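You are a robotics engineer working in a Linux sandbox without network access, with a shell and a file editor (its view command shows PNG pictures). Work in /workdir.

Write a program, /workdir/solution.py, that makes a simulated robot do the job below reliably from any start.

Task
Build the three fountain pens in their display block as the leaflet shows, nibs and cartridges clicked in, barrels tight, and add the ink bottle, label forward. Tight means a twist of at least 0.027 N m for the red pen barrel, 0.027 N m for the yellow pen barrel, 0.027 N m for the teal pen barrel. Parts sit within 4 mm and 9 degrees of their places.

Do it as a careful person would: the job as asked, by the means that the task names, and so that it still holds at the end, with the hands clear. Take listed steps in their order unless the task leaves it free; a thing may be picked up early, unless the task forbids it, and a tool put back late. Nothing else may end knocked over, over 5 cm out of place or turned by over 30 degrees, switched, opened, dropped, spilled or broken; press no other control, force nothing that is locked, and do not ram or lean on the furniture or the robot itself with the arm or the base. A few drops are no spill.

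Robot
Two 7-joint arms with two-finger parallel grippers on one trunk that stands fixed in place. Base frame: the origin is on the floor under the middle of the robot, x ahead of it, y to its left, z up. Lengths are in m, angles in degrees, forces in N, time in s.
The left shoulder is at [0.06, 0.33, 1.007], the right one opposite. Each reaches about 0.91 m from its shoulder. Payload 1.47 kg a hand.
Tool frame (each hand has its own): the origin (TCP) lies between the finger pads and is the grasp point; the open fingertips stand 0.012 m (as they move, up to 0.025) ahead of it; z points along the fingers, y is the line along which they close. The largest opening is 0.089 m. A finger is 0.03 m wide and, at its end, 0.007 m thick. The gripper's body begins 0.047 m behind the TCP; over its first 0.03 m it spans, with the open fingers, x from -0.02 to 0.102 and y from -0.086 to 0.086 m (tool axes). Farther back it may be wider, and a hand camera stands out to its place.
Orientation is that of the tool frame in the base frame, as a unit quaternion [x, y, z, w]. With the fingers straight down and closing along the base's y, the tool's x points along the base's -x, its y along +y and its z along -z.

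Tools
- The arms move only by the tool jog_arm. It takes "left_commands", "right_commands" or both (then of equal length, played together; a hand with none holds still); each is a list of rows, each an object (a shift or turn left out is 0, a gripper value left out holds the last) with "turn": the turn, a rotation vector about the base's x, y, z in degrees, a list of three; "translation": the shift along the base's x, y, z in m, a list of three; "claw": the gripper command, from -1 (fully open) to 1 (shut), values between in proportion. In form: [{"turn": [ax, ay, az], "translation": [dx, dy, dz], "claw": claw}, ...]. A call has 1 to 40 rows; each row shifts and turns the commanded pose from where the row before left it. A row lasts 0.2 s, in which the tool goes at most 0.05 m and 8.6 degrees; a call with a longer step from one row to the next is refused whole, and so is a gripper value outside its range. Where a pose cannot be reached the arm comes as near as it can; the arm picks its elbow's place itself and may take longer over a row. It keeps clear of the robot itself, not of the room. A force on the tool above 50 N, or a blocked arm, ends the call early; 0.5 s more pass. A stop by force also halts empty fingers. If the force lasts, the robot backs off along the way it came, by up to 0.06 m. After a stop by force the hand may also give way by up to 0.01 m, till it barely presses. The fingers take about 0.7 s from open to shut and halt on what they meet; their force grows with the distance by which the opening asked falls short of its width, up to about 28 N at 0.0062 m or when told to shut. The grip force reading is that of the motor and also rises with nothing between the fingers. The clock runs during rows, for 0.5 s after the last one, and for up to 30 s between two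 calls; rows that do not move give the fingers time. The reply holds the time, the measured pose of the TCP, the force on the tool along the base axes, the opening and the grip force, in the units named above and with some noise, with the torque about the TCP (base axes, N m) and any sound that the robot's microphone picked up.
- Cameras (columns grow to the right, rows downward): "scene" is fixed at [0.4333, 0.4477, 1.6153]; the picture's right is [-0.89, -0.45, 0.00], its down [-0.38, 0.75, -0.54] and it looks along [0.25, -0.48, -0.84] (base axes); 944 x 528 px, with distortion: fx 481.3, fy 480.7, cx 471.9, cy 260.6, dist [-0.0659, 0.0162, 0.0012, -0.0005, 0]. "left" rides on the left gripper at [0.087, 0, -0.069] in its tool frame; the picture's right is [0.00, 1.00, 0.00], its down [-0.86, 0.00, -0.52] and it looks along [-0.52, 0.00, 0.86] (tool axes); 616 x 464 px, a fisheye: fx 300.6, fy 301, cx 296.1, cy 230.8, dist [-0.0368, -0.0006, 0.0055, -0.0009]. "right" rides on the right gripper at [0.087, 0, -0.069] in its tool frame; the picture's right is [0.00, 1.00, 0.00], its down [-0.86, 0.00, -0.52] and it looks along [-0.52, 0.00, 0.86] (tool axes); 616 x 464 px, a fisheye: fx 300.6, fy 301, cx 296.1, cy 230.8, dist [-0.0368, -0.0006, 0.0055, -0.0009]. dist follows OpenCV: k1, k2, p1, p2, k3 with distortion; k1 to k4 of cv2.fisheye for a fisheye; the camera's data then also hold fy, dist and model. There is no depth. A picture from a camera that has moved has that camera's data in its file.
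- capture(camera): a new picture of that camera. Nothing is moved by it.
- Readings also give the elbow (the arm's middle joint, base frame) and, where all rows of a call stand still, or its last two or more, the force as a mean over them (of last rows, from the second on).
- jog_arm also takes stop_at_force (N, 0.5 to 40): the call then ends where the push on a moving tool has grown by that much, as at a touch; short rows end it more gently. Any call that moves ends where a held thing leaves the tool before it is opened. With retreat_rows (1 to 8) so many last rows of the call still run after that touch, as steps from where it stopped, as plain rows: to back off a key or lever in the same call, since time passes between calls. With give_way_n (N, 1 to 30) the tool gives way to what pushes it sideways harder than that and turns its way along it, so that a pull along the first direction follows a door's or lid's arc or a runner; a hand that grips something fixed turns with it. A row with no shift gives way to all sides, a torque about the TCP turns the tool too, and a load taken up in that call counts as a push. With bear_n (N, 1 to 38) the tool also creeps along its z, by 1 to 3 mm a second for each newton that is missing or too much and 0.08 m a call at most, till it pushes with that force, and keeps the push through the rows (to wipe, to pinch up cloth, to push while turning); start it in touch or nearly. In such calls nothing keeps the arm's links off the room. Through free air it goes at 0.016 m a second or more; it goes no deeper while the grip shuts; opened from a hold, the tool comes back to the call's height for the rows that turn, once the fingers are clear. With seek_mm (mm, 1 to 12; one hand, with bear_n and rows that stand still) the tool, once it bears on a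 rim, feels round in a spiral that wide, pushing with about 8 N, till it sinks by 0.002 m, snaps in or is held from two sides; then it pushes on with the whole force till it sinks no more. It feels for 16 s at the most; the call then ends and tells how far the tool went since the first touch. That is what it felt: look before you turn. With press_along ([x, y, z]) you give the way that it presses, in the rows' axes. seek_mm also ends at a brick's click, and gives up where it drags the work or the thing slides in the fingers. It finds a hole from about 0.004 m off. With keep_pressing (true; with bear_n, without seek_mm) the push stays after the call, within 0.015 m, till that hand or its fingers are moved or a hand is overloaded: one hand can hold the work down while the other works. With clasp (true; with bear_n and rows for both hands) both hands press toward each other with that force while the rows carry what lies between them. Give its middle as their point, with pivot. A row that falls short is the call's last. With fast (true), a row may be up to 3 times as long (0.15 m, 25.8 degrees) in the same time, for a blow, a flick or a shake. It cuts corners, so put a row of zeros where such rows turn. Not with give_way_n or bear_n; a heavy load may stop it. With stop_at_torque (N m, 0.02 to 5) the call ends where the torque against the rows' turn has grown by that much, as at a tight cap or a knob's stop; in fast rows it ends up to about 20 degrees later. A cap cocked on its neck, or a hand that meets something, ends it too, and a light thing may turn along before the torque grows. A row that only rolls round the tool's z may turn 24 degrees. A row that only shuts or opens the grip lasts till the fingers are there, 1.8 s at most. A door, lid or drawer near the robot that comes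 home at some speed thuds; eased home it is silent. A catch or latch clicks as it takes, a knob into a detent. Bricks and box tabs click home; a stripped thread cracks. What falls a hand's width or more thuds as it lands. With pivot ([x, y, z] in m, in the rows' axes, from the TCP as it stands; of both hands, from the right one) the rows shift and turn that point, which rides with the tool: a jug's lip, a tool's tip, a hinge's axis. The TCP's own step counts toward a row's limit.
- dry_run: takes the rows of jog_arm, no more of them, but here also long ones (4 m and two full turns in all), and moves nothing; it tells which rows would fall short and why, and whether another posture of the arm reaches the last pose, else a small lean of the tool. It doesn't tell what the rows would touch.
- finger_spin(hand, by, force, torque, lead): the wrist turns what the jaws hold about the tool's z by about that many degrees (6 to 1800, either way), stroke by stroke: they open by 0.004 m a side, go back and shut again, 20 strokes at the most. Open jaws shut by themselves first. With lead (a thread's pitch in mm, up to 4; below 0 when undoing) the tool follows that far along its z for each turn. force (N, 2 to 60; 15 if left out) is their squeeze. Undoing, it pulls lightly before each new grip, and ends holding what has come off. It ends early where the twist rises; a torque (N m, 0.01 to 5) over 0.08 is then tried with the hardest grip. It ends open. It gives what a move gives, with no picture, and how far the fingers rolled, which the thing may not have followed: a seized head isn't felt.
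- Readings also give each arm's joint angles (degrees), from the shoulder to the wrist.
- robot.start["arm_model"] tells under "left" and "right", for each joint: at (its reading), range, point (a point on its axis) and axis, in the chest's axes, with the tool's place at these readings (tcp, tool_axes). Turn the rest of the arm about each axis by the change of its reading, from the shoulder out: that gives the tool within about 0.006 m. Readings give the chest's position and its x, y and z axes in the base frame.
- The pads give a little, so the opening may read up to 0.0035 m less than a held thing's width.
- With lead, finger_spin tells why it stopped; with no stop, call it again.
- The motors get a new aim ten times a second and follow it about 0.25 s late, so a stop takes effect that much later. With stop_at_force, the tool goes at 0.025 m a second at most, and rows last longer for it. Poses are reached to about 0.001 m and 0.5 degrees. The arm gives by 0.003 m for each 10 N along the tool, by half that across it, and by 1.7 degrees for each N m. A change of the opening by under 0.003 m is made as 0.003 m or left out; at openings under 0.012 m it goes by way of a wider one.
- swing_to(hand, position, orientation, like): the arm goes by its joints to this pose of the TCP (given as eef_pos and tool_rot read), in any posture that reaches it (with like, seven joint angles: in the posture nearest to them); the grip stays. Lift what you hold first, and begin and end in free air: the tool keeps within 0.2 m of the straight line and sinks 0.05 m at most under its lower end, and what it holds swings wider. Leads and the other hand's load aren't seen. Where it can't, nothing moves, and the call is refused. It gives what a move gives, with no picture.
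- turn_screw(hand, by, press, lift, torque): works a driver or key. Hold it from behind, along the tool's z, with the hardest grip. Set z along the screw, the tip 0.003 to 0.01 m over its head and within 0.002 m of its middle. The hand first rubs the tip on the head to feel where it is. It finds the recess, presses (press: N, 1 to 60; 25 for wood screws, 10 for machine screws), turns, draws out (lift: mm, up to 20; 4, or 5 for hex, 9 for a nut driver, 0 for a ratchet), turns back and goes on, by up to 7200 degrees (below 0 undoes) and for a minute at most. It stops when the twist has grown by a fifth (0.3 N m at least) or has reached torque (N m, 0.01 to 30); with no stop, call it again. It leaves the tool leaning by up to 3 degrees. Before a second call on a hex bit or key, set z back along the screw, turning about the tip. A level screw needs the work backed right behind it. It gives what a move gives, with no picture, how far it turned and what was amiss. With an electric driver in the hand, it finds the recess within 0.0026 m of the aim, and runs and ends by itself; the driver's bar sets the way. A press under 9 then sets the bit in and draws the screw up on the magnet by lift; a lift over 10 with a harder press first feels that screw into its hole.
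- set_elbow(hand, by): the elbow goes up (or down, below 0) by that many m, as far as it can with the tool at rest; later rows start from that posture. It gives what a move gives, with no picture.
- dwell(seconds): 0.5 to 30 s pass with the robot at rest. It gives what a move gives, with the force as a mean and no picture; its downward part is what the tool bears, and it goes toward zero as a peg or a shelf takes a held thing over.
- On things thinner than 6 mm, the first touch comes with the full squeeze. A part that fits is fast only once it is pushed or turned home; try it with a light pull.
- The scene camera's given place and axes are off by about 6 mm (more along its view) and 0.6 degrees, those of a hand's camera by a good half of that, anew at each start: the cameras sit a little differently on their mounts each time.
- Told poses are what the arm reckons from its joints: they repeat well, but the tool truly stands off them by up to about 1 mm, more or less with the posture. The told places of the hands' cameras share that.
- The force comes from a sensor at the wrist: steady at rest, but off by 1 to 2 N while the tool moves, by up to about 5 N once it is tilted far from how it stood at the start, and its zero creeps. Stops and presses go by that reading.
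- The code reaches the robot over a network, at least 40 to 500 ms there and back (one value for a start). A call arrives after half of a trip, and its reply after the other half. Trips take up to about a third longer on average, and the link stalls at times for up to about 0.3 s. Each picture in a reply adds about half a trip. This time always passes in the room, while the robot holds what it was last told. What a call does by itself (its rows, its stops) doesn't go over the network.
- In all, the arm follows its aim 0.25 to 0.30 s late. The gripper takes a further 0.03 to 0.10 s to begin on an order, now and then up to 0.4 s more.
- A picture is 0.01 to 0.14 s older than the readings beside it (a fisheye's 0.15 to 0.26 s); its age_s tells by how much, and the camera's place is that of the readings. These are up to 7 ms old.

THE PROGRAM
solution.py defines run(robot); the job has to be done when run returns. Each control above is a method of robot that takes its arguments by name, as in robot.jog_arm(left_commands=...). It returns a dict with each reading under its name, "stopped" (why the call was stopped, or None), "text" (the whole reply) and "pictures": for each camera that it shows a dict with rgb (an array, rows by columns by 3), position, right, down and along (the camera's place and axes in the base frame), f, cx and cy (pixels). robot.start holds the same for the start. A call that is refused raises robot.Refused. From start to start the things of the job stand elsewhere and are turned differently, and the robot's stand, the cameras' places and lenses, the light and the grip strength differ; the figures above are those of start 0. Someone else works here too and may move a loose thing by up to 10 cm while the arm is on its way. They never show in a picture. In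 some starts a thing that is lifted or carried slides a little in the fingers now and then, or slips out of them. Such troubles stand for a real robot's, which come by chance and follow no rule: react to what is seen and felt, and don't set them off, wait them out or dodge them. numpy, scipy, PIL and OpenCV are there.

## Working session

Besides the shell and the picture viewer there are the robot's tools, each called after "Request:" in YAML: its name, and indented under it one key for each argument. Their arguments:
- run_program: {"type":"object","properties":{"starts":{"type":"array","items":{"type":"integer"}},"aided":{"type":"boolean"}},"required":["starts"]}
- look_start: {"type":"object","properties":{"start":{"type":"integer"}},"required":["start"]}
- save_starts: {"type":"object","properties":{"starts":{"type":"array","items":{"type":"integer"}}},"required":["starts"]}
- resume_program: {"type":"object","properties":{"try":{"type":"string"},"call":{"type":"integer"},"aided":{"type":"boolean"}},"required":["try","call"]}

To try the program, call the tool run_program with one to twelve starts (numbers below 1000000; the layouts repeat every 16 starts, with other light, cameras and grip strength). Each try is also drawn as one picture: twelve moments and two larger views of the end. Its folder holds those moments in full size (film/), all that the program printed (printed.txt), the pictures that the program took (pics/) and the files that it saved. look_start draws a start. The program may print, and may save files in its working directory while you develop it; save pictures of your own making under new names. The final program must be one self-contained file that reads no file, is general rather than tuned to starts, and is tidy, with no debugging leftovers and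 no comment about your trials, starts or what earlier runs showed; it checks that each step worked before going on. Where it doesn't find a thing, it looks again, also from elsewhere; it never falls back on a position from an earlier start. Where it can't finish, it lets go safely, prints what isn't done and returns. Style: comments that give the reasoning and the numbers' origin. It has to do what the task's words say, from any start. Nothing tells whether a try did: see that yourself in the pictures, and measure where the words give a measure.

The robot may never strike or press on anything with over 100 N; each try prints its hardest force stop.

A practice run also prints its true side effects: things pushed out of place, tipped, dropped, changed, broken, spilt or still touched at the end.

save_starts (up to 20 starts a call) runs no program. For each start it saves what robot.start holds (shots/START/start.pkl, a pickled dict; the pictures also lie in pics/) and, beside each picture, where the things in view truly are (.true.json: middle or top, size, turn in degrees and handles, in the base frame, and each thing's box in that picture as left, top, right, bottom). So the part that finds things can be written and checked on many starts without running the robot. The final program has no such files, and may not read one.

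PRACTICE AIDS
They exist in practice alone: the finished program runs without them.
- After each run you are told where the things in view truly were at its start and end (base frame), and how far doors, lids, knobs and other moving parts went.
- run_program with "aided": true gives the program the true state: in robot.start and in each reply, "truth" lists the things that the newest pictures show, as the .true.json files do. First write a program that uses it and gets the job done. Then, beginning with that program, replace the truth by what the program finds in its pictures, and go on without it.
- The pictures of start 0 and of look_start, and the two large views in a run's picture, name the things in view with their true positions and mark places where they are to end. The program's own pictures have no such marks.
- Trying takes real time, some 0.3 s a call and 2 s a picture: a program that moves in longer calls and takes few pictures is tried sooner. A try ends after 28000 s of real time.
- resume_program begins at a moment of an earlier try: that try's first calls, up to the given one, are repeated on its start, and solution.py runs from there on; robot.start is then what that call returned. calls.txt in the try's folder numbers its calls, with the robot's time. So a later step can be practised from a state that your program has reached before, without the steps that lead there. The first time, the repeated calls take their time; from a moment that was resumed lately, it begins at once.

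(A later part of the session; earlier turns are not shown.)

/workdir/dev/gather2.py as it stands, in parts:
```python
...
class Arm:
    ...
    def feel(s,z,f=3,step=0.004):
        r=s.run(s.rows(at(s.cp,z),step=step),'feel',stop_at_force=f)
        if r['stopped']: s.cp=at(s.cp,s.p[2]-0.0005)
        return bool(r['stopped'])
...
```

```bash
cd /workdir; ls; ls src dev runs | head -120; cat src/a_head.py; cat src/b_vision.py
```

```text
dev
pics
runs
shots
solution.py
src
start0
dev:
aided1.py
cam.py
data.py
exp1.py
exp2.py
exp3.py
exp4.py
exp5.py
exp6.py
gather.py
gather2.py
head.py
ik.py
kin.py
lib.py
mont.py
stats.py
t1.py
t2.py
t3.py
t4.py
t5.py
vt.py

runs:
002_start0
003_start12
004_start12
005_start12
006_start12
007_start12
008_start12
009_start12
010_start12
011_start12
012_start12
013_start1
014_start1
015_start1
015_start5
016_start1
017_start1
018_start1
019_start1
020_start1
021_start1
022_start14
022_start2
022_start3
022_start6
023_start10
023_start11
023_start13
023_start15
023_start16
023_start21
023_start22
023_start28
023_start4
023_start7
023_start8
023_start9

src:
a_head.py
b_vision.py
import cv2
import numpy as np
from scipy.spatial.transform import Rotation

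UP = np.array([0.0, 0.0, 1.0])
TABLE = 0.74


def heading(azimuth):
    """The level unit vector at this azimuth (degrees from the base's x)."""
    angle = np.radians(azimuth)
    return np.stack([np.cos(angle), np.sin(angle), 0 * angle], -1)


def at(point, z):
    return np.array([point[0], point[1], z])


def placed(pose, points):
    """Points given as (to the right, to the back, height) on a thing at pose (x, y, facing),
    in the base frame. Facing is the azimuth along which one looks at the thing's front."""
    axes = np.array([heading(pose[2] - 90), heading(pose[2]), UP])
    return np.asarray(points, float) @ axes + at(pose, 0)


# ---------------------------------------------------------------- seeing

# Weights on the logarithms of red, green and blue. Only differences between neighbouring
# spots are ever used, so exposure and colour cast cancel.
LIGHTER = np.array([1, 1, 1]) / 3
REDDER = np.array([1, -1, 0])
YELLOWER = np.array([0, 1, -1])


class View:
    """A hand camera's picture, with the gripper and the fisheye's black rim blanked out."""

    def __init__(self, picture, gap, mount, masked=True):
        self.lens, self.mount = picture, mount
        self.told_axes = np.array([picture[k] for k in ("right", "down", "along")])
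        self.rgb = cv2.GaussianBlur(picture["rgb"].astype(np.float32), (0, 0), 0.7) + 2
        row, column = np.indices(self.rgb.shape[:2])
        x, y = (column - picture["cx"]) / picture["f"], (row - picture["cy"]) / picture["fy"]
        # The fingertips show from 0.06 rad below the axis on, their links spread from there.
        gripper = (y > 0.06) & (abs(x) < 0.1 + 3.6 * gap + 1.2 * (y - 0.06)) | (y > 0.53)
        self.rgb[masked & gripper | (np.hypot(x, y) > 1.0)] = np.nan

    def position(self, mount=None):
        mount = self.mount if mount is None else mount
        return self.lens["position"] + mount[:3] @ self.told_axes

    def pixels(self, points, mount=None):
        """Project base frame points; mount is the camera's shift and turn from its told place."""
        mount = self.mount if mount is None else mount
        axes = Rotation.from_rotvec(mount[3:]).as_matrix() @ self.told_axes
        ray = (np.asarray(points) - self.position(mount)) @ axes.T
        aside = np.hypot(ray[..., 0], ray[..., 1]) + 1e-12
        angle = np.arctan2(aside, ray[..., 2])
        radius = angle * np.polyval([*self.lens["dist"][3::-1], 1], angle ** 2)
        return (ray[..., :2] * (radius / aside)[..., None] * [self.lens["f"], self.lens["fy"]]
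                + [self.lens["cx"], self.lens["cy"]])

    def colours(self, pixels):
        """The colours at these pixels; NaN where the picture shows nothing of use."""
        return cv2.remap(self.rgb, np.atleast_3d(pixels).astype(np.float32),
                         None, cv2.INTER_LINEAR, borderValue=(np.nan,) * 3)


def edge(start, end, contrast, spacing=0.004):
    """Samples of a straight edge that has its inside on the left: rows of (place, direction,
    contrast), the contrast scaled so that inside less outside is about 1."""
    start, end = np.array(start, float), np.array(end, float)
    length = np.linalg.norm(end - start)
    count = max(2, int(length / spacing))
    return [[start + (end - start) * (k + 0.5) / count, (end - start) / length, contrast] for k in range(count)]


def rectangle(left, right, front, back, heights, contrast, spacing=0.004):
    """The four edges (front, right, back, left) of a level rectangle, each at its own height."""
    corners = [(left, front), (right, front), (right, back), (left, back)]
    return [sample for k, z in enumerate(np.broadcast_to(heights, 4))
            for sample in edge((*corners[k], z), (*corners[(k + 1) % 4], z), contrast, spacing)]


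def circle(centre, radius, contrast, angles=range(0, 360, 30)):
    return [[centre + radius * heading(a), heading(a + 90), contrast] for a in angles]


def silhouette(eye, length, width, top):
    """The heights of a box's outline: a side that the eye sees ends at the table, not at the top."""
    seen = [eye[1] < -width / 2, eye[0] > length / 2, eye[1] > width / 2, eye[0] < -length / 2]
    return np.where(seen, TABLE, top)


class Block:
    name, size, middle, tint = "display block", (0.25, 0.08), 0.756, REDDER / 0.2
    sockets = {"red": -0.09, "yellow": -0.03, "teal": 0.03}
    pocket, top, floor = 0.085, 0.772, 0.750

    @classmethod
    def outline(cls, eye):
        samples = rectangle(-0.125, 0.125, -0.04, 0.04, silhouette(eye, *cls.size, cls.top), cls.tint)
        hole = -LIGHTER / 0.7
        return samples + rectangle(cls.pocket - 0.0185, cls.pocket + 0.0185, -0.0185, 0.0185, cls.top, hole)


class FlatRack:
    name, size, middle, tint = "rack of barrels and cartridges", (0.18, 0.11), 0.76, YELLOWER / 0.12
    rim = (LIGHTER + 2 * YELLOWER + REDDER) / 0.5

    @classmethod
    def outline(cls, eye):
        return rectangle(-0.09, 0.09, -0.055, 0.055, 0.76, cls.rim)


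class SteppedRack(FlatRack):
    name, middle = "rack of caps and nibs", 0.77
    step = -0.011

    @classmethod
    def outline(cls, eye):
        return (rectangle(-0.09, 0.09, -0.055, cls.step, 0.79, cls.rim)
                + edge((0.09, 0.01, 0.76), (0.09, 0.055, 0.76), cls.rim)
                + edge((0.09, 0.055, 0.76), (-0.09, 0.055, 0.76), cls.rim)
                + edge((-0.09, 0.055, 0.76), (-0.09, 0.01, 0.76), cls.rim))


class Bottle:
    name, size, middle, tint = "ink bottle", (0.035, 0.035), 0.77, -(YELLOWER + REDDER) / 0.65

    @classmethod
    def outline(cls, eye):
        return rectangle(-0.0172, 0.0172, -0.0172, 0.0172, 0.782, (cls.tint * 0.65 - LIGHTER) / 1.2, 0.002)


class Arc:
    """A stretch of a round part's rim, to find the part's axis by."""

    def __init__(self, z, radius, contrast, angles):
        self.samples = circle(z * UP, radius, contrast, angles)

    def outline(self, eye):
        return self.samples


def find_edges(view, thing, pose, reach):
    """For each sample of the outline, the best edge of the expected contrast within reach (m)
    across it: the sample's place on the thing, the edge's pixel, its normal and its weight."""
    axes = placed((0, 0, pose[2]), np.eye(3))
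    eye = axes @ (view.position() - at(pose, 0))
    places, directions, contrasts = np.array(thing.outline(eye)).transpose(1, 0, 2)
    pixels = view.pixels(placed(pose, places))
    along = view.pixels(placed(pose, places + 0.001 * directions)) - pixels
    inward = along[:, ::-1] * [1, -1] / np.linalg.norm(along, axis=1)[:, None]
    span = np.ceil(reach * view.lens["f"] / np.linalg.norm(eye - places.mean(0))) + 1
    offsets = np.arange(-span - 1, span + 1.1, 0.5)
    across = pixels[:, None] + offsets[:, None] * inward[:, None]
    # Three parallel profiles are averaged against grain and the wood's texture.
    sideways = inward[:, None, ::-1] * [1, -1]
    profile = np.mean([view.colours(across + k * sideways) for k in (-1.5, 0, 1.5)], 0)
    seen = np.isfinite(profile).all((1, 2))
    profile = profile[seen]
    rise = ((profile[:, 4:] - profile[:, :-4]) / profile.mean(1, keepdims=True) * contrasts[seen, None]).sum(2)
    best = rise[:, 1:-1].argmax(1) + 1
    before, peak, after = (rise[np.arange(len(rise)), best + k] for k in (-1, 0, 1))
    is_peak = (peak >= before) & (peak >= after)
    shift = offsets[best + 2] + 0.25 * (before - after) / np.minimum(before + after - 2 * peak, -1e-6) * is_peak
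    weight = np.clip(peak / 0.4, 0, 1) * is_peak
    return places[seen], pixels[seen] + shift[:, None] * inward[seen], inward[seen], weight, len(places)


def fit(views, thing, pose, reaches=(0.012, 0.006, 0.003, 0.0015), calibrate=False):
    """Draw the thing's outline onto the edges in the views; with calibrate, correct their
    camera's mount as well. Returns the pose and the share of the outline that lies on an edge."""
    unit = np.array([0.001, 0.001, 1] + [0.001] * 3 + [np.radians(0.1)] * 3)
    state = np.r_[pose, views[0].mount] / unit
    # Pull toward the first guess, in pixels per unit. The mount is off by some 2 mm and 0.2
    # degrees an axis; the pose is only kept from running along what a picture leaves open.
    guess, pull = np.r_[state[:3], np.zeros(6)], np.array([0.02] * 3 + [1.0] * 6)
    free = 9 if calibrate else 3

    def misses(values):
        values = values * unit
        return np.concatenate([((view.pixels(placed(values, places), values[3:]) - pixels) * normals).sum(1)
                               for view, (places, pixels, normals, *_) in zip(views, found)])

    for reach in reaches:
        found = [find_edges(view, thing, state[:3] * unit[:3], reach) for view in views]
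        strength = np.concatenate([edges[3] for edges in found])
        if strength.sum() < 4:
            return pose, 0
        for outlier in (1000, 500, 300, 300):  # Gauss-Newton steps, ever harder on stray edges
            miss = misses(state)
            weight = strength / np.hypot(1, miss / (outlier * reach))
            slopes = np.array([misses(state + 0.1 * step) - miss for step in np.eye(9)[:free]]).T / 0.1
            state[:free] -= np.linalg.lstsq(np.r_[weight[:, None] * slopes, np.diag(pull[:free])],
                                            np.r_[weight * miss, (pull * (state - guess))[:free]], rcond=None)[0]
        views[0].mount[:] = state[3:] * unit[3:]
    return state[:3] * unit[:3], ((abs(misses(state)) < 1) & (strength > 0.4)).sum() / sum(edges[4] for edges in found)


def search(view, thing, area, cell=0.004):
    """Look all over an area (x from, to, y from, to) for a patch of the thing's size and tint,
    and fit its outline to the likeliest ones. Returns the best pose and its support."""
    x, y = np.meshgrid(np.arange(*area[:2], cell), np.arange(*area[2:], cell), indexing="ij")
    tint = np.log(view.colours(view.pixels(np.stack([x, y, 0 * x + thing.middle], -1)))) @ thing.tint
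    seen = np.isfinite(tint).astype(float)
    tint = np.nan_to_num(np.clip(tint - np.nanmedian(tint), 0, 1))

    def mean(mask):
        total, count = (cv2.filter2D(a, -1, mask / mask.sum(), borderType=cv2.BORDER_CONSTANT) for a in (tint, seen))
        return np.where(count > 0.25, total / np.maximum(count, 0.25), np.nan)

    offsets = np.stack(np.meshgrid(*[np.arange(-0.16, 0.161, cell)] * 2, indexing="ij"), -1)
    facings, scores = np.arange(-60, 61, 5), []
    for facing in facings:
        along = abs(offsets @ heading(facing - 90)[:2]) - thing.size[0] / 2
        across = abs(offsets @ heading(facing)[:2]) - thing.size[1] / 2
        outside = np.maximum(along, across)
        scores.append(mean(outside < 0) - mean((outside > 0.004) & (outside < 0.02)))
    scores = np.nan_to_num(scores)
    best = (None, 0)
    for _ in range(4):
        k, i, j = np.unravel_index(scores.argmax(), scores.shape)
        pose, support = fit([view], thing, np.array([x[i, j], y[i, j], facings[k]]))
        best = max(best, (pose, support), key=lambda result: result[1])
        scores[max(k - 2, 0):k + 3, np.hypot(x - x[i, j], y - y[i, j]) < 0.02] = 0
    return best
```

```bash
cd /workdir; cat dev/gather2.py
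```

```text
import numpy as np, time, pickle
from scipy.spatial.transform import Rotation as Rot
np.set_printoptions(precision=4,suppress=True,linewidth=160)
UP=np.array([0,0,1.])
def heading(a): a=np.radians(a); return np.array([np.cos(a),np.sin(a),0])
def ori(a,t):
    f=heading(a);t=np.radians(t)
    z=np.sin(t)*f-np.cos(t)*UP;x=np.cos(t)*f+np.sin(t)*UP
    return Rot.from_matrix(np.array([x,np.cross(z,x),z]).T)
def claw(g): return float(np.clip(1-2*g/0.0888,-1,1))
def at(p,z): return np.array([p[0],p[1],z])
CORNER=np.array([-0.015,0,0.0243])
T={};LOG=[];NOTES=[]
def learn(r):
    for x in r['truth']:
        n=x['name'] if x['name']!='pen parts rack' else 'rackL' if x['size'][2]>0.04 else 'rackR'
        if n in T and n in('rackL','rackR','pen display block','square ink bottle') and np.linalg.norm(np.array(T[n]['centre'][:2])-x['centre'][:2])>0.003: note('MOVED',n,T[n]['centre'],x['centre'],T[n]['yaw'],x['yaw'])
        T[n]=x
def note(*a):
    s=' '.join(map(str,a));NOTES.append(s);print('NOTE',s)
class Arm:
    def __init__(s,rb,h):
        s.rb=rb;s.h=h;s.side=1 if h=='left' else -1;s.sh=np.array([0.06,0.33*s.side,1.007]);s.r=rb.start;s.sync()
    def sync(s): s.cp,s.cR,s.owed=s.p,s.R,np.zeros(3)
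    @property
    def R(s): return Rot.from_quat(s.r[s.h+'_tool_rot'])
    @property
    def p(s): return np.array(s.r[s.h+'_eef_pos'])+s.R.apply(CORNER)
    @property
    def F(s): return np.array(s.r[s.h+'_contact_force'])
    @property
    def M(s): return np.array(s.r[s.h+'_ft_torque'])
    @property
    def gap(s): return s.r[s.h+'_finger_gap']
    def az(s,p): return np.degrees(np.arctan2(p[1]-s.sh[1],p[0]-s.sh[0]))
    def stretch(s,p,a,t): return np.linalg.norm(np.array(p)+ori(a,t).apply(np.array([-0.076,0,-0.247])-CORNER)-s.sh)
    def rows(s,p,R=None,g=None,step=0.04,turn=8):
        R=s.cR if R is None else R;p=np.array(p,float)
        w=(R*s.cR.inv()).as_rotvec(degrees=True)
        n=int(max(1,np.ceil(np.linalg.norm(p-s.cp)/step-1e-6),np.ceil(np.linalg.norm(w)/turn-1e-6)))
        out=[];p0,R0=s.cp,s.cR;last=p0-R0.apply(CORNER)
        for k in range(1,n+1):
            tcp=p0+(p-p0)*k/n-(Rot.from_rotvec(w*k/n,degrees=True)*R0).apply(CORNER)
            d=tcp-last+s.owed;s.owed=d-d.round(4)
            out.append({'translation':list(d.round(4)),'turn':list(w/n)});last=tcp
        if g is not None: out[0]['claw']=claw(g)
        s.cp,s.cR=p,R
        return out
    def run(s,rows,tag='',**k):
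        t=time.time()
        for i in range(0,len(rows),40):
            s.r=r=s.rb.jog_arm(**{s.h+'_commands':rows[i:i+40]},**k)
            if r['stopped']: break
        extra=[l[:250] for l in r['text'].split('\n') if not l.startswith(('left_','right_','clock','chest','left joints','right joints')) and 'changed by as much' not in l and not l.startswith('stops so far')]
        print(tag,s.h[0],r['clock'],'p',s.p,'e',((s.p-s.cp)*1000).round(1),'er',(s.R*s.cR.inv()).as_rotvec(degrees=True).round(1),'F',s.F,'M',s.M,'g',s.gap,r[s.h+'_grasp_force'],'q',np.round(r[s.h+'_joint angles']).astype(int),'STOP' if r['stopped'] else '',extra or '')
        if extra and extra!=['heard: snap']: note(tag,r['clock'],extra)
        return r
    def free(s,rows,tag):
        r=s.run(rows,tag)
        if np.linalg.norm(s.p-s.cp)>0.003: note('RESYNC',tag,r['clock']);s.sync()
        else:
            s.cp=s.cp+0.3*(s.p-s.cp);s.cR=Rot.from_rotvec(0.3*(s.R*s.cR.inv()).as_rotvec())*s.cR
        return r
    def go(s,p,R=None,g=None,step=0.04,tag='go'): return s.free(s.rows(p,R,g,step),tag)
    def over(s,p,R,g=None,z=0,pre=[]):
        z=max(s.cp[2],p[2],z)
        rows=pre+(s.rows(at(s.cp,z),step=0.03)+[{}] if z>s.cp[2]+0.003 else [])
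        rows+=s.rows(at(p,z),R,g)
        if z>p[2]+0.001: rows+=[{}]+s.rows(p,step=0.03)
        return s.free(rows,'over')
    def feel(s,z,f=3,step=0.004):
        r=s.run(s.rows(at(s.cp,z),step=step),'feel',stop_at_force=f)
        if r['stopped']: s.cp=at(s.cp,s.p[2]-0.0005)
        return bool(r['stopped'])
    def grip(s,g): s.run([{'claw':claw(g)}],'grip')
    def look(s,label,*names):
        r=s.rb.capture(camera=s.h);learn(r)
        LOG.append(dict(label=label,hand=s.h,p=s.p,R=s.R.as_quat(),gap=s.gap,truth=dict(T),seen=[x['name'] for x in r['truth']]))
        for n in names:
            x=T[n];print('   T',n,x['centre'],x['yaw'],x['tilt'],x['foot_top_z'],'rel',((np.array(x['centre'])-s.p)*1000).round(1))
    def park(s):
        p=np.array([0.56,0.3*s.side,0.97])
        if np.linalg.norm(s.cp-p)>0.01: s.over(p,ori(0,35))
def xy(n):
    x=T[n];return np.array([*x['centre'][:2],0])+(0.0015*heading(x['yaw']+90) if n.endswith('cap') else 0)
def hole(u): return xy('pen display block')+u*heading(T['pen display block']['yaw'])
def next_try(tried,reach,spread):
    g=np.stack(np.meshgrid(*[np.arange(-0.004,0.0041,0.0002)]*2),-1).reshape(-1,2)
    p=np.exp(-(g**2).sum(1)/2/spread**2)
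    for t in tried: p*=1-0.8*np.exp(-((g-t)**2).sum(1)/2/reach**2)
    return np.array([*g[p.argmax()],0])
def peck(a,c,zgoal,zin,reach):
    tried=[]
    while a.feel(zgoal,2.5) and a.p[2]>zin:
        tried.append((a.p-c)[:2])
        if len(tried)>25: note('PECK FAILED');return False
        z=a.p[2];a.free(a.rows(at(a.cp,z+0.003))+[{}]+a.rows(at(c+next_try(tried,reach,0.001),z+0.0025)),'peck')
    note('pecks',len(tried));return True
def click(a,az):
    p0=a.p;f=heading(az)
    for i in range(9):
        drift=at(a.p-p0,0)
        r=a.run(a.rows(a.cp-drift*0.7-0.006*UP-0.001*f,step=0.003),'push')
        if 'snap' in r['text'] or a.F[2]>24: break
    note('click','snap' in r['text'],i,a.F[2])
    a.run(a.rows(at(p0,a.p[2]+0.0003),step=0.006),'ease')
def screw(L,Rt,col,u):
    n=col+' pen barrel';H=at(hole(u),0.866)
    a=min((L,Rt),key=lambda a:np.linalg.norm(H-a.sh));(Rt if a is L else L).park()
    az=a.az(H);t=45;half=max(k for k in range(0,49,4) if a.stretch(H,az+k,t)<0.63 or k==0)
    a.over(at(H-0.06*heading(az),0.92),ori(az,t),0.028);a.look('screw '+n,n);H=at(hole(u),0.866)
    a.go(at(H,0.915));a.feel(H[2],4,0.006);a.go(H,ori(az+half,t));tw=[]
    def twist(): return a.M[2]+np.cross(-a.R.apply(CORNER),a.F)[2]
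    for i in range(int(1080/(2*half))+4):
        a.run([{'claw':claw(0.0128)}]+a.rows(H-0.0004*UP,ori(az-half,t))+[{}]*4,'stroke');m=twist();gf=a.r[a.h+'_grasp_force']
        last=(i+1)*2*half>=1080+45
        if last: a.run(a.rows(a.cp,ori(az-half+7,t))+[{}]*3,'unwind')
        a.run([{'claw':claw(0.028)}]+[{}]*3,'open');tw.append(round(m-twist(),3))
        if last: break
        H[2]=max(0.861,H[2]-0.0016*2*half/360)
        a.go(H,ori(az+half,t),tag='back')
    a.go(a.cp,ori(az,t));a.over(at(H-0.06*heading(az),0.92),ori(az,t));a.look('screwed '+n,n,col+' pen cap','pen display block')
    by=T['pen display block']['yaw']
    note('screwed',a.h,'half',half,'grip',gf,[float(x) for x in tw],T[n]['foot_top_z'],'cap',T[col+' pen cap']['yaw']-by,'nib',T[col+' nib unit']['yaw']-by,'tilt',T[n]['tilt'],'block',T['pen display block']['centre'],by)
    if a is L: a.park()
def run(robot):
    try: job(robot)
    except Exception as e:
        import traceback;note('EXC',traceback.format_exc())
    pickle.dump(LOG,open('log.pkl','wb'))
    print(' '*3000);print(len(NOTES),'notes')
def job(robot):
    learn(robot.start)
    L,Rt=Arm(robot,'left'),Arm(robot,'right')
    for a in (L,Rt):
        for like in ([5,-9,0,125,0,44,0],a.r[a.h+'_joint angles'][:6]+[0]):
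            try:
                a.r=robot.swing_to(hand=a.h,position=[0.56,0.28*a.side,1.02],orientation=list(ori(-5*a.side,20).as_quat()),like=like);break
            except robot.Refused as e: note('REFUSED',a.h,e)
        a.sync();a.park();a.look('park')
    U={'red':-0.09,'yellow':-0.03,'teal':0.03};dead=set()
    def calibrate(a):
        B=hole(0);az=a.az(B)
        for d,t,back in ((-40,45,0.07),(0,30,0.08),(40,45,0.07)):
            a.over(at(B-back*heading(az+d),0.85 if a is L else 0.87),ori(az+d,t),0.03,z=0.87);a.look('calib')
    for kind,a,zg,foot,ztop,ztrans,order in (('pen cap',L,0.790,0.744,0.772,0.865,('teal','yellow','red')),('nib unit',L,0.797,0.764,0.812,0.875,('teal','yellow','red')),
            ('ink cartridge',Rt,0.773,0.745,0.829,0.90,('red','yellow','teal')),('pen barrel',Rt,0.793,0.745,0.860,0.92,('red','yellow','teal'))):
        (Rt if a is L else L).park()
        if kind in('pen cap','ink cartridge'): calibrate(a)
        for col in order:
            if col in dead: continue
            n=col+' '+kind;note('=====',n);H=hole(U[col]);by=T['pen display block']['yaw']
            hold=zg-foot;zh=ztop+hold+0.008;dyaw=T['rackL']['yaw']-by
            best=None
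            for t in range(30,61):
                for d in sorted(range(-24,25,3),key=abs):
                    az=a.az(H)+d;az0=az+dyaw if a is L else a.az(xy(n))
                    if not best and max(a.stretch(at(H,zh),az,t),a.stretch(at(H,zh-0.04),az,t),a.stretch(at(xy(n),zg),az0,t))<0.63: best=az,az0,t
            az,az0,t=best;print('pose',best)
            a.over(at(xy(n)-0.07*heading(az0),0.845),ori(az0,t),0.03,z=ztrans);a.look('pick '+n,n)
            P=xy(n);a.over(at(P,T[n]['foot_top_z'][1]+0.006),ori(az0,t))
            a.look('above '+n,n)
            if np.linalg.norm(xy(n)-P)>0.003: note('LATE MOVE',n);a.over(at(xy(n),0.84),ori(az0,t))
            a.feel(zg,4,0.005);a.grip(0);p0=a.p;g0=a.gap
            pre=a.rows(at(a.cp,zg+0.03),step=0.012)
            a.over(at(H-0.07*heading(az),zh),ori(az,t),z=ztrans,pre=pre);a.look('place '+n,n)
            x=T[n];note('held',g0,a.gap,'relaz',round(az-by-90),'slide',round((x['foot_top_z'][0]-a.p[2]-foot+p0[2])*1000,1),'tilt',x['tilt'],'off',((xy(n)-a.p)[:2]*1000).round(1),'yaw',x['yaw']-by)
            if a.gap<0.004:
                learn(robot.capture(camera='scene'));a.park();a.look('lost',n);note('LOST',n,T[n]);dead.add(col);continue
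            hold=a.p[2]-x['foot_top_z'][0]
            c=hole(U[col])-at(xy(n)-a.p,0)
            a.go(at(c,zh),step=0.02)
            if kind=='pen cap':
                for k in range(6):
                    if not a.feel(0.752+hold,3) or a.p[2]<0.755+hold: break
                    z=a.p[2];note('cap stop',round(z-hold,4))
                    if z>0.767+hold: a.run(a.rows(at(a.p,z+0.0005)),'comply');continue
                    b=at(a.p,z-0.0035);a.run(a.rows(b,step=0.002),'press');az1=az
                    for d in (0,4,-4,8,13,18,23,28,-8,-13,-18,-23,-28):
                        a.run(a.rows(b,ori(az1+d,t))+[{}],'twist')
                        if a.p[2]<z-0.0025: az=az1+d;note('dropped at',d);break
                note('cap tries',k)
            elif kind=='nib unit':
                if not peck(a,c,0.788+hold,0.792+hold,0.001): dead.add(col)
                click(a,az)
            elif kind=='ink cartridge':
                if not peck(a,c,0.8245+hold,0.8265+hold,0.001): dead.add(col)
                click(a,az)
            else:
                if not peck(a,c,0.822+hold,0.826+hold,0.0005): dead.add(col)
            a.over(at(H-0.07*heading(az),max(ztrans,zh)),ori(az,t),pre=[{'claw':claw(0.03)}]);a.look('done '+n,n)
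            note('end',T[n]['foot_top_z'],T[n]['yaw']-by)
            if T[n]['tilt']>4: dead.add(col)
            if kind=='pen barrel' and col not in dead: screw(L,Rt,col,U[col])
    a=Rt;n='square ink bottle';note('=====',n)
    t=45;az0=T[n]['yaw']+90
    a.over(at(xy(n)-0.03*heading(az0),0.85),ori(az0,20),0.06,z=0.93);a.look('pick '+n,n)
    az0=T[n]['yaw']+90
    a.over(at(xy(n),0.81),ori(az0,t));a.look('above '+n,n)
    if np.linalg.norm((xy(n)-a.p)[:2])>0.004: note('LATE MOVE',n);az0=T[n]['yaw']+90;a.over(at(xy(n),0.81),ori(az0,t),z=0.85)
    a.feel(0.766,4,0.005);a.grip(0)
    az=T['pen display block']['yaw']+90;H=hole(0.085)
    a.over(at(H-0.07*heading(az),0.82),ori(az,t),z=0.82);a.look('place '+n,n)
    x=T[n];note('held',a.gap,'hold',a.p[2]-x['foot_top_z'][0],'tilt',x['tilt'],'off',((xy(n)-a.p)[:2]*1000).round(1))
    if a.gap<0.004 or x['foot_top_z'][0]<0.76: note('LOST',n);return
    hold=a.p[2]-x['foot_top_z'][0];c=hole(0.085)-at(xy(n)-a.p,0)
    a.go(at(c,0.778+hold),step=0.02)
    peck(a,c,0.750+hold,0.755+hold,0.0008)
    a.over(at(H-0.07*heading(az),0.85),ori(az,t),pre=[{'claw':claw(0.043)}]);a.look('done '+n,n);note('end',T[n]['foot_top_z'],a.r['right_joint angles'])
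    a.park();a.look('park')
```

```bash
cd /workdir; cat dev/data.py dev/vt.py dev/t1.py; echo ------; cat dev/t5.py; ls runs/023_start10 runs/023_start10/pics | head -30; grep -h "^feel.* g 0.0[236].*STOP" runs/023_*/printed.txt | cut -c1-150 | awk '{print $2}' | sort | uniq -c; grep -c "^feel.* g 0.0[236].*STOP" runs/02[23]_*/printed.txt
```

```text
import numpy as np, pickle, glob, os, sys
sys.path.insert(0,'/workdir/dev')
import cam
def looks(run):
    L=pickle.load(open(run+'/log.pkl','rb'))
    f=sorted(x[:-4] for x in glob.glob(run+'/pics/*.png') if not os.path.basename(x).startswith('000') and 'scene' not in x)
    assert len(f)==len(L),(run,len(f),len(L))
    for l,p in zip(L,f): l['path']=p
    return L
RUNS=sorted(glob.glob('/workdir/runs/022_*')+glob.glob('/workdir/runs/023_*'))
def find(run,label,k=0): return [l for l in looks(run) if l['label']==label][k]
import sys;sys.path.insert(0,'/workdir/dev')
from data import *
exec(open('/workdir/src/a_head.py').read()+open('/workdir/src/b_vision.py').read())
np.set_printoptions(precision=2,suppress=True,linewidth=170)
def view(l,mount=None): return View(cam.load(l['path']),l['gap'],np.zeros(6) if mount is None else mount)
def tp(t): return np.array([*t['centre'][:2],t['yaw']+90])
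def err(p,t): return (p-tp(t))*[1000,1000,1]
def draw(v,thing,pose,S=2):
    im=cv2.resize(v.lens['rgb'],None,fx=S,fy=S,interpolation=cv2.INTER_CUBIC)
    pl,px,n,w,_=find_edges(v,thing,pose,0.0015)
    for a,b,k in zip(v.pixels(placed(pose,pl)),px,w):
        cv2.circle(im,tuple(((a+0.5)*S-0.5).round().astype(int)),1,(0,255,0) if k>0.4 else (0,0,255),-1)
        if k>0.4: im[int(round((b[1]+0.5)*S-0.5)),int(round((b[0]+0.5)*S-0.5))]=(255,0,255)
    return im
from vt import *
import time
for r in RUNS:
    L=looks(r);T=L[1]['truth'];T2=L[-1]['truth'];o=[];t0=time.time()
    for k,th,n,area in ((0,Block,'pen display block',(0.5,0.96,-0.3,0.3)),(1,Block,'pen display block',(0.5,0.96,-0.3,0.3)),(0,SteppedRack,'rackL',(0.48,0.92,-0.05,0.55)),(1,FlatRack,'rackR',(0.48,0.92,-0.55,0.05)),(1,Bottle,'square ink bottle',(0.49,0.8,-0.45,0.1))):
        p,s=search(view(L[k]),th,area);t=T.get(n,T2[n])
        o.append(f"{np.round(err(p,t)).astype(int) if p is not None else None} {s:.2f}")
    print(r[-7:],' | '.join(o),round(time.time()-t0,1))
------
from vt import *
import re
TINT={'red':REDDER/0.6,'teal':-REDDER/0.5,'yellow':YELLOWER/0.5}
out=[]
for r in RUNS:
    L=looks(r);M={}
    txt=open(r+'/printed.txt').read()
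    for h in ('left','right'):
        ls=[l for l in L if l['label']=='calib' and l['hand']==h];t=ls[0]['truth']['pen display block']
        m=M[h]=np.zeros(6);p,s=fit([view(l,m) for l in ls],Block,tp(t)+[0.003,-0.003,1],calibrate=True)
    pickle.dump(M,open(r+'/mount.pkl','wb'))
    for c in TINT:
        n=c+' pen barrel';l=find(r,'place '+n);m=M['right']
        seg=txt.split('===== '+n)[1].split('NOTE end')[0]
        if 'PECK FAILED' in seg or (r.endswith('022_start6') and c=='yellow'): continue
        fl=[x for x in seg.split('\n') if x.startswith('feel')][-1];P=np.array(fl.split('p [')[1].split(']')[0].split(),float)
        q,s=fit([view(l,m)],Block,p,(0.004,0.002,0.0015));S=placed(q,[Block.sockets[c],0,0])
        R=Rotation.from_quat(l['R']);z=R.apply([0,0,1]);az=np.degrees(np.arctan2(z[1],z[0]));t=np.degrees(np.arccos(-z[2]))
        v=View(cam.load(l['path']),l['gap'],m,False)
        f,s2=fit([v],Arc(l['p'][2]-0.048,0.008,TINT[c],range(15,166,10)),np.array([*l['p'][:2],az]),(0.004,0.002,0.0015))
        A=np.array([heading(az)[:2],heading(az+90)[:2]])*1000
        out.append([t,*A@(f[:2]-l['p'][:2]),s2,*A@(P[:2]-S[:2]),*A@(P[:2]-S[:2]+f[:2]-l['p'][:2]),s])
out=np.array(out);print(out[out[:,0].argsort()].round(1)[-14:]);ok=out[:,0]<40
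print(out[ok].mean(0),out[ok].std(0),out[ok].min(0),out[ok].max(0),sep='\n')
runs/023_start10:
calls.txt
film
film.png
log.pkl
mount.pkl
pics
printed.txt
solution.py

runs/023_start10/pics:
000_left.json
000_left.png
000_right.json
000_right.png
000_scene.json
000_scene.png
004_left.json
004_left.png
008_right.json
008_right.png
010_left.json
010_left.png
013_left.json
013_left.png
015_left.json
015_left.png
018_left.json
018_left.png
020_left.json
     29 r
runs/022_start14/printed.txt:0
runs/022_start2/printed.txt:0
runs/022_start3/printed.txt:1
runs/022_start6/printed.txt:12
runs/023_start10/printed.txt:0
runs/023_start11/printed.txt:0
runs/023_start13/printed.txt:1
runs/023_start15/printed.txt:0
runs/023_start16/printed.txt:0
runs/023_start21/printed.txt:26
runs/023_start22/printed.txt:0
runs/023_start28/printed.txt:0
runs/023_start4/printed.txt:2
runs/023_start7/printed.txt:0
runs/023_start8/printed.txt:0
runs/023_start9/printed.txt:0
```

View /workdir/start0/pics/000_scene.png

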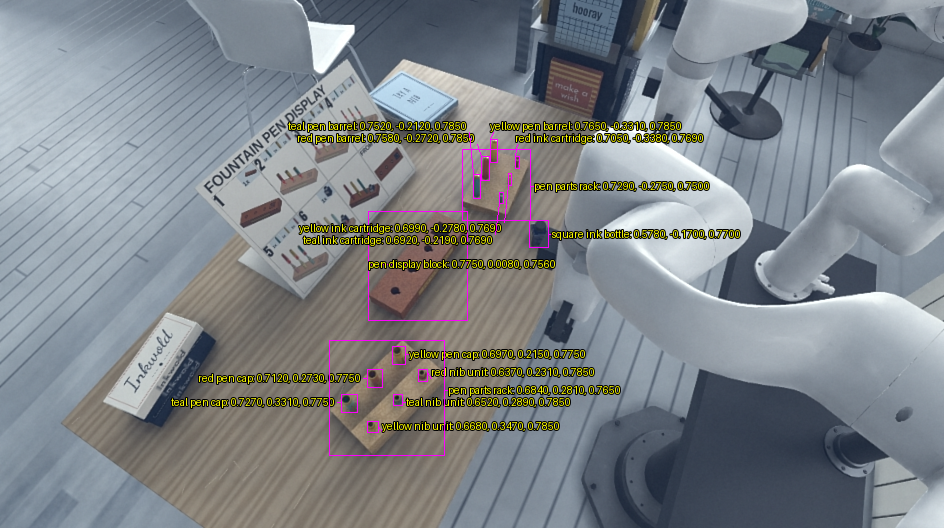

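```bash
cd /workdir; grep -B2 -A1 "^feel.* g 0.0[236].*STOP" runs/022_start3/printed.txt runs/023_start13/printed.txt runs/023_start4/printed.txt | cut -c1-230; grep -B1 "^feel.* g 0.0[236].*STOP" runs/022_start6/printed.txt | cut -c1-180 | head -12
```

```text
runs/022_start3/printed.txt-NOTE held 0.0348 hold 0.0261021861466455 tilt 0 off [0.1 1.1]
runs/022_start3/printed.txt-go r 322.3 p [ 0.7768 -0.073   0.8049] e [-0.6  0.8  0.8] er [ 0.   0.  -0.1] F [ 0.7  0.  -1.2] M [ 0.03  0.03 -0.01] g 0.0348 28.2 q [-149  -68  134   53  -98  -40  125]  
runs/022_start3/printed.txt:feel r 325.9 p [ 0.7772 -0.0735  0.7761] e [-0.   0.1  0. ] er [ 0.   0.  -0.1] F [ 0.5  0.5 -0.2] M [ 0.01  0.04 -0.05] g 0.0348 27.5 q [-149  -69  136   56  -94  -37  119] STOP 
runs/022_start3/printed.txt-NOTE pecks 0
--
runs/023_start13/printed.txt-NOTE held 0.035 hold 0.02690707062422104 tilt 0 off [ 0.1 -0.5]
runs/023_start13/printed.txt-go r 673.2 p [ 0.7189 -0.0993  0.8053] e [ 0.5 -0.1  0.4] er [0.1 0.1 0. ] F [-0.5  0.4 -1.1] M [-0.05 -0.08 -0.03] g 0.035 28.3 q [  1  39  19  99 -98  16  98]  
runs/023_start13/printed.txt:feel r 674.6 p [ 0.7184 -0.0994  0.7962] e [-0.1 -0.2 19.3] er [-0.   0.1 -0. ] F [-0.7  0.  -1. ] M [ 0.   -0.08  0.  ] g 0.035 28.1 q [   1   40   19   98 -100   16  100] STOP 
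runs/023_start13/printed.txt-peck r 675.8 p [ 0.7176 -0.0988  0.7993] e [-0.5 -0.4  0.6] er [ 0.1 -0.   0.1] F [-0.3  0.3 -1.1] M [-0.02 -0.06 -0.02] g 0.035 28.0 q [   1   39   19   99 -100   16   99]  
--
runs/023_start4/printed.txt-NOTE held 0.0348 hold 0.026125622548298644 tilt 0 off [0.4 1.2]
runs/023_start4/printed.txt-go r 730.1 p [ 0.6864 -0.0605  0.8044] e [-0.3  1.3  0.3] er [0.3 0.2 0. ] F [ 0.1  0.6 -0.7] M [-0.05  0.03 -0.06] g 0.0348 27.4 q [ 33  51  10  78 107 -38 -82]  
runs/023_start4/printed.txt:feel r 731.7 p [ 0.6869 -0.0614  0.7954] e [ 0.3 -0.1 19.3] er [ 0.1  0.1 -0. ] F [ 0.   0.  -0.6] M [ 0.    0.03 -0.02] g 0.0348 27.9 q [ 33  52   9  78 106 -37 -80] STOP 
runs/023_start4/printed.txt-peck r 733.0 p [ 0.6861 -0.0619  0.7986] e [-0.2  0.4  0.7] er [ 0.1  0.1 -0. ] F [ 0.3  0.1 -1. ] M [-0.01  0.02 -0.02] g 0.0348 28.0 q [ 33  51  10  79 106 -38 -80]  
runs/023_start4/printed.txt:feel r 735.2 p [ 0.686  -0.0616  0.7772] e [-0.3  0.7  1.1] er [ 0.2  0.1 -0.1] F [ 0.4  1.4 -1.2] M [ 0.04  0.05 -0.03] g 0.0348 28.0 q [ 34  53   8  80 104 -36 -76] STOP 
runs/023_start4/printed.txt-NOTE pecks 1
NOTE RESYNC go 337.1
feel r 338.6 p [ 0.7193 -0.0944  0.7981] e [ 0.5  0.4 21.6] er [ 0.1 -0.1  0. ] F [ 0.8 -0.5  0.6] M [ 0.09  0.14 -0.01] g 0.0347 27.7 q [-142  -76  166   28  149  -55 -106] STOP [
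--
NOTE RESYNC peck 339.8
feel r 340.9 p [ 0.7237 -0.098   0.7981] e [-0.4 -0.4 21.6] er [-0.1  0.  -0.1] F [ 1.1 -0.2  0.8] M [ 0.05  0.12 -0.01] g 0.0347 27.9 q [-144  -78  169   24  147  -56 -108] STOP [
--
NOTE RESYNC peck 342.1
feel r 343.3 p [ 0.7244 -0.0992  0.7982] e [-0.2 -1.1 21.7] er [-0.1  0.  -0. ] F [ 0.9 -0.3  0.9] M [0.08 0.15 0.01] g 0.0347 27.9 q [-144  -77  171   27  145  -55 -106] STOP ['st
--
NOTE RESYNC peck 344.5
feel r 345.7 p [ 0.7246 -0.0991  0.798 ] e [-0.2 -0.4 21.5] er [0. 0. 0.] F [0.6 0.  0.7] M [ 0.02  0.12 -0.03] g 0.0347 27.2 q [-145  -77  173   28  142  -55 -106] STOP ['stops so
--
```

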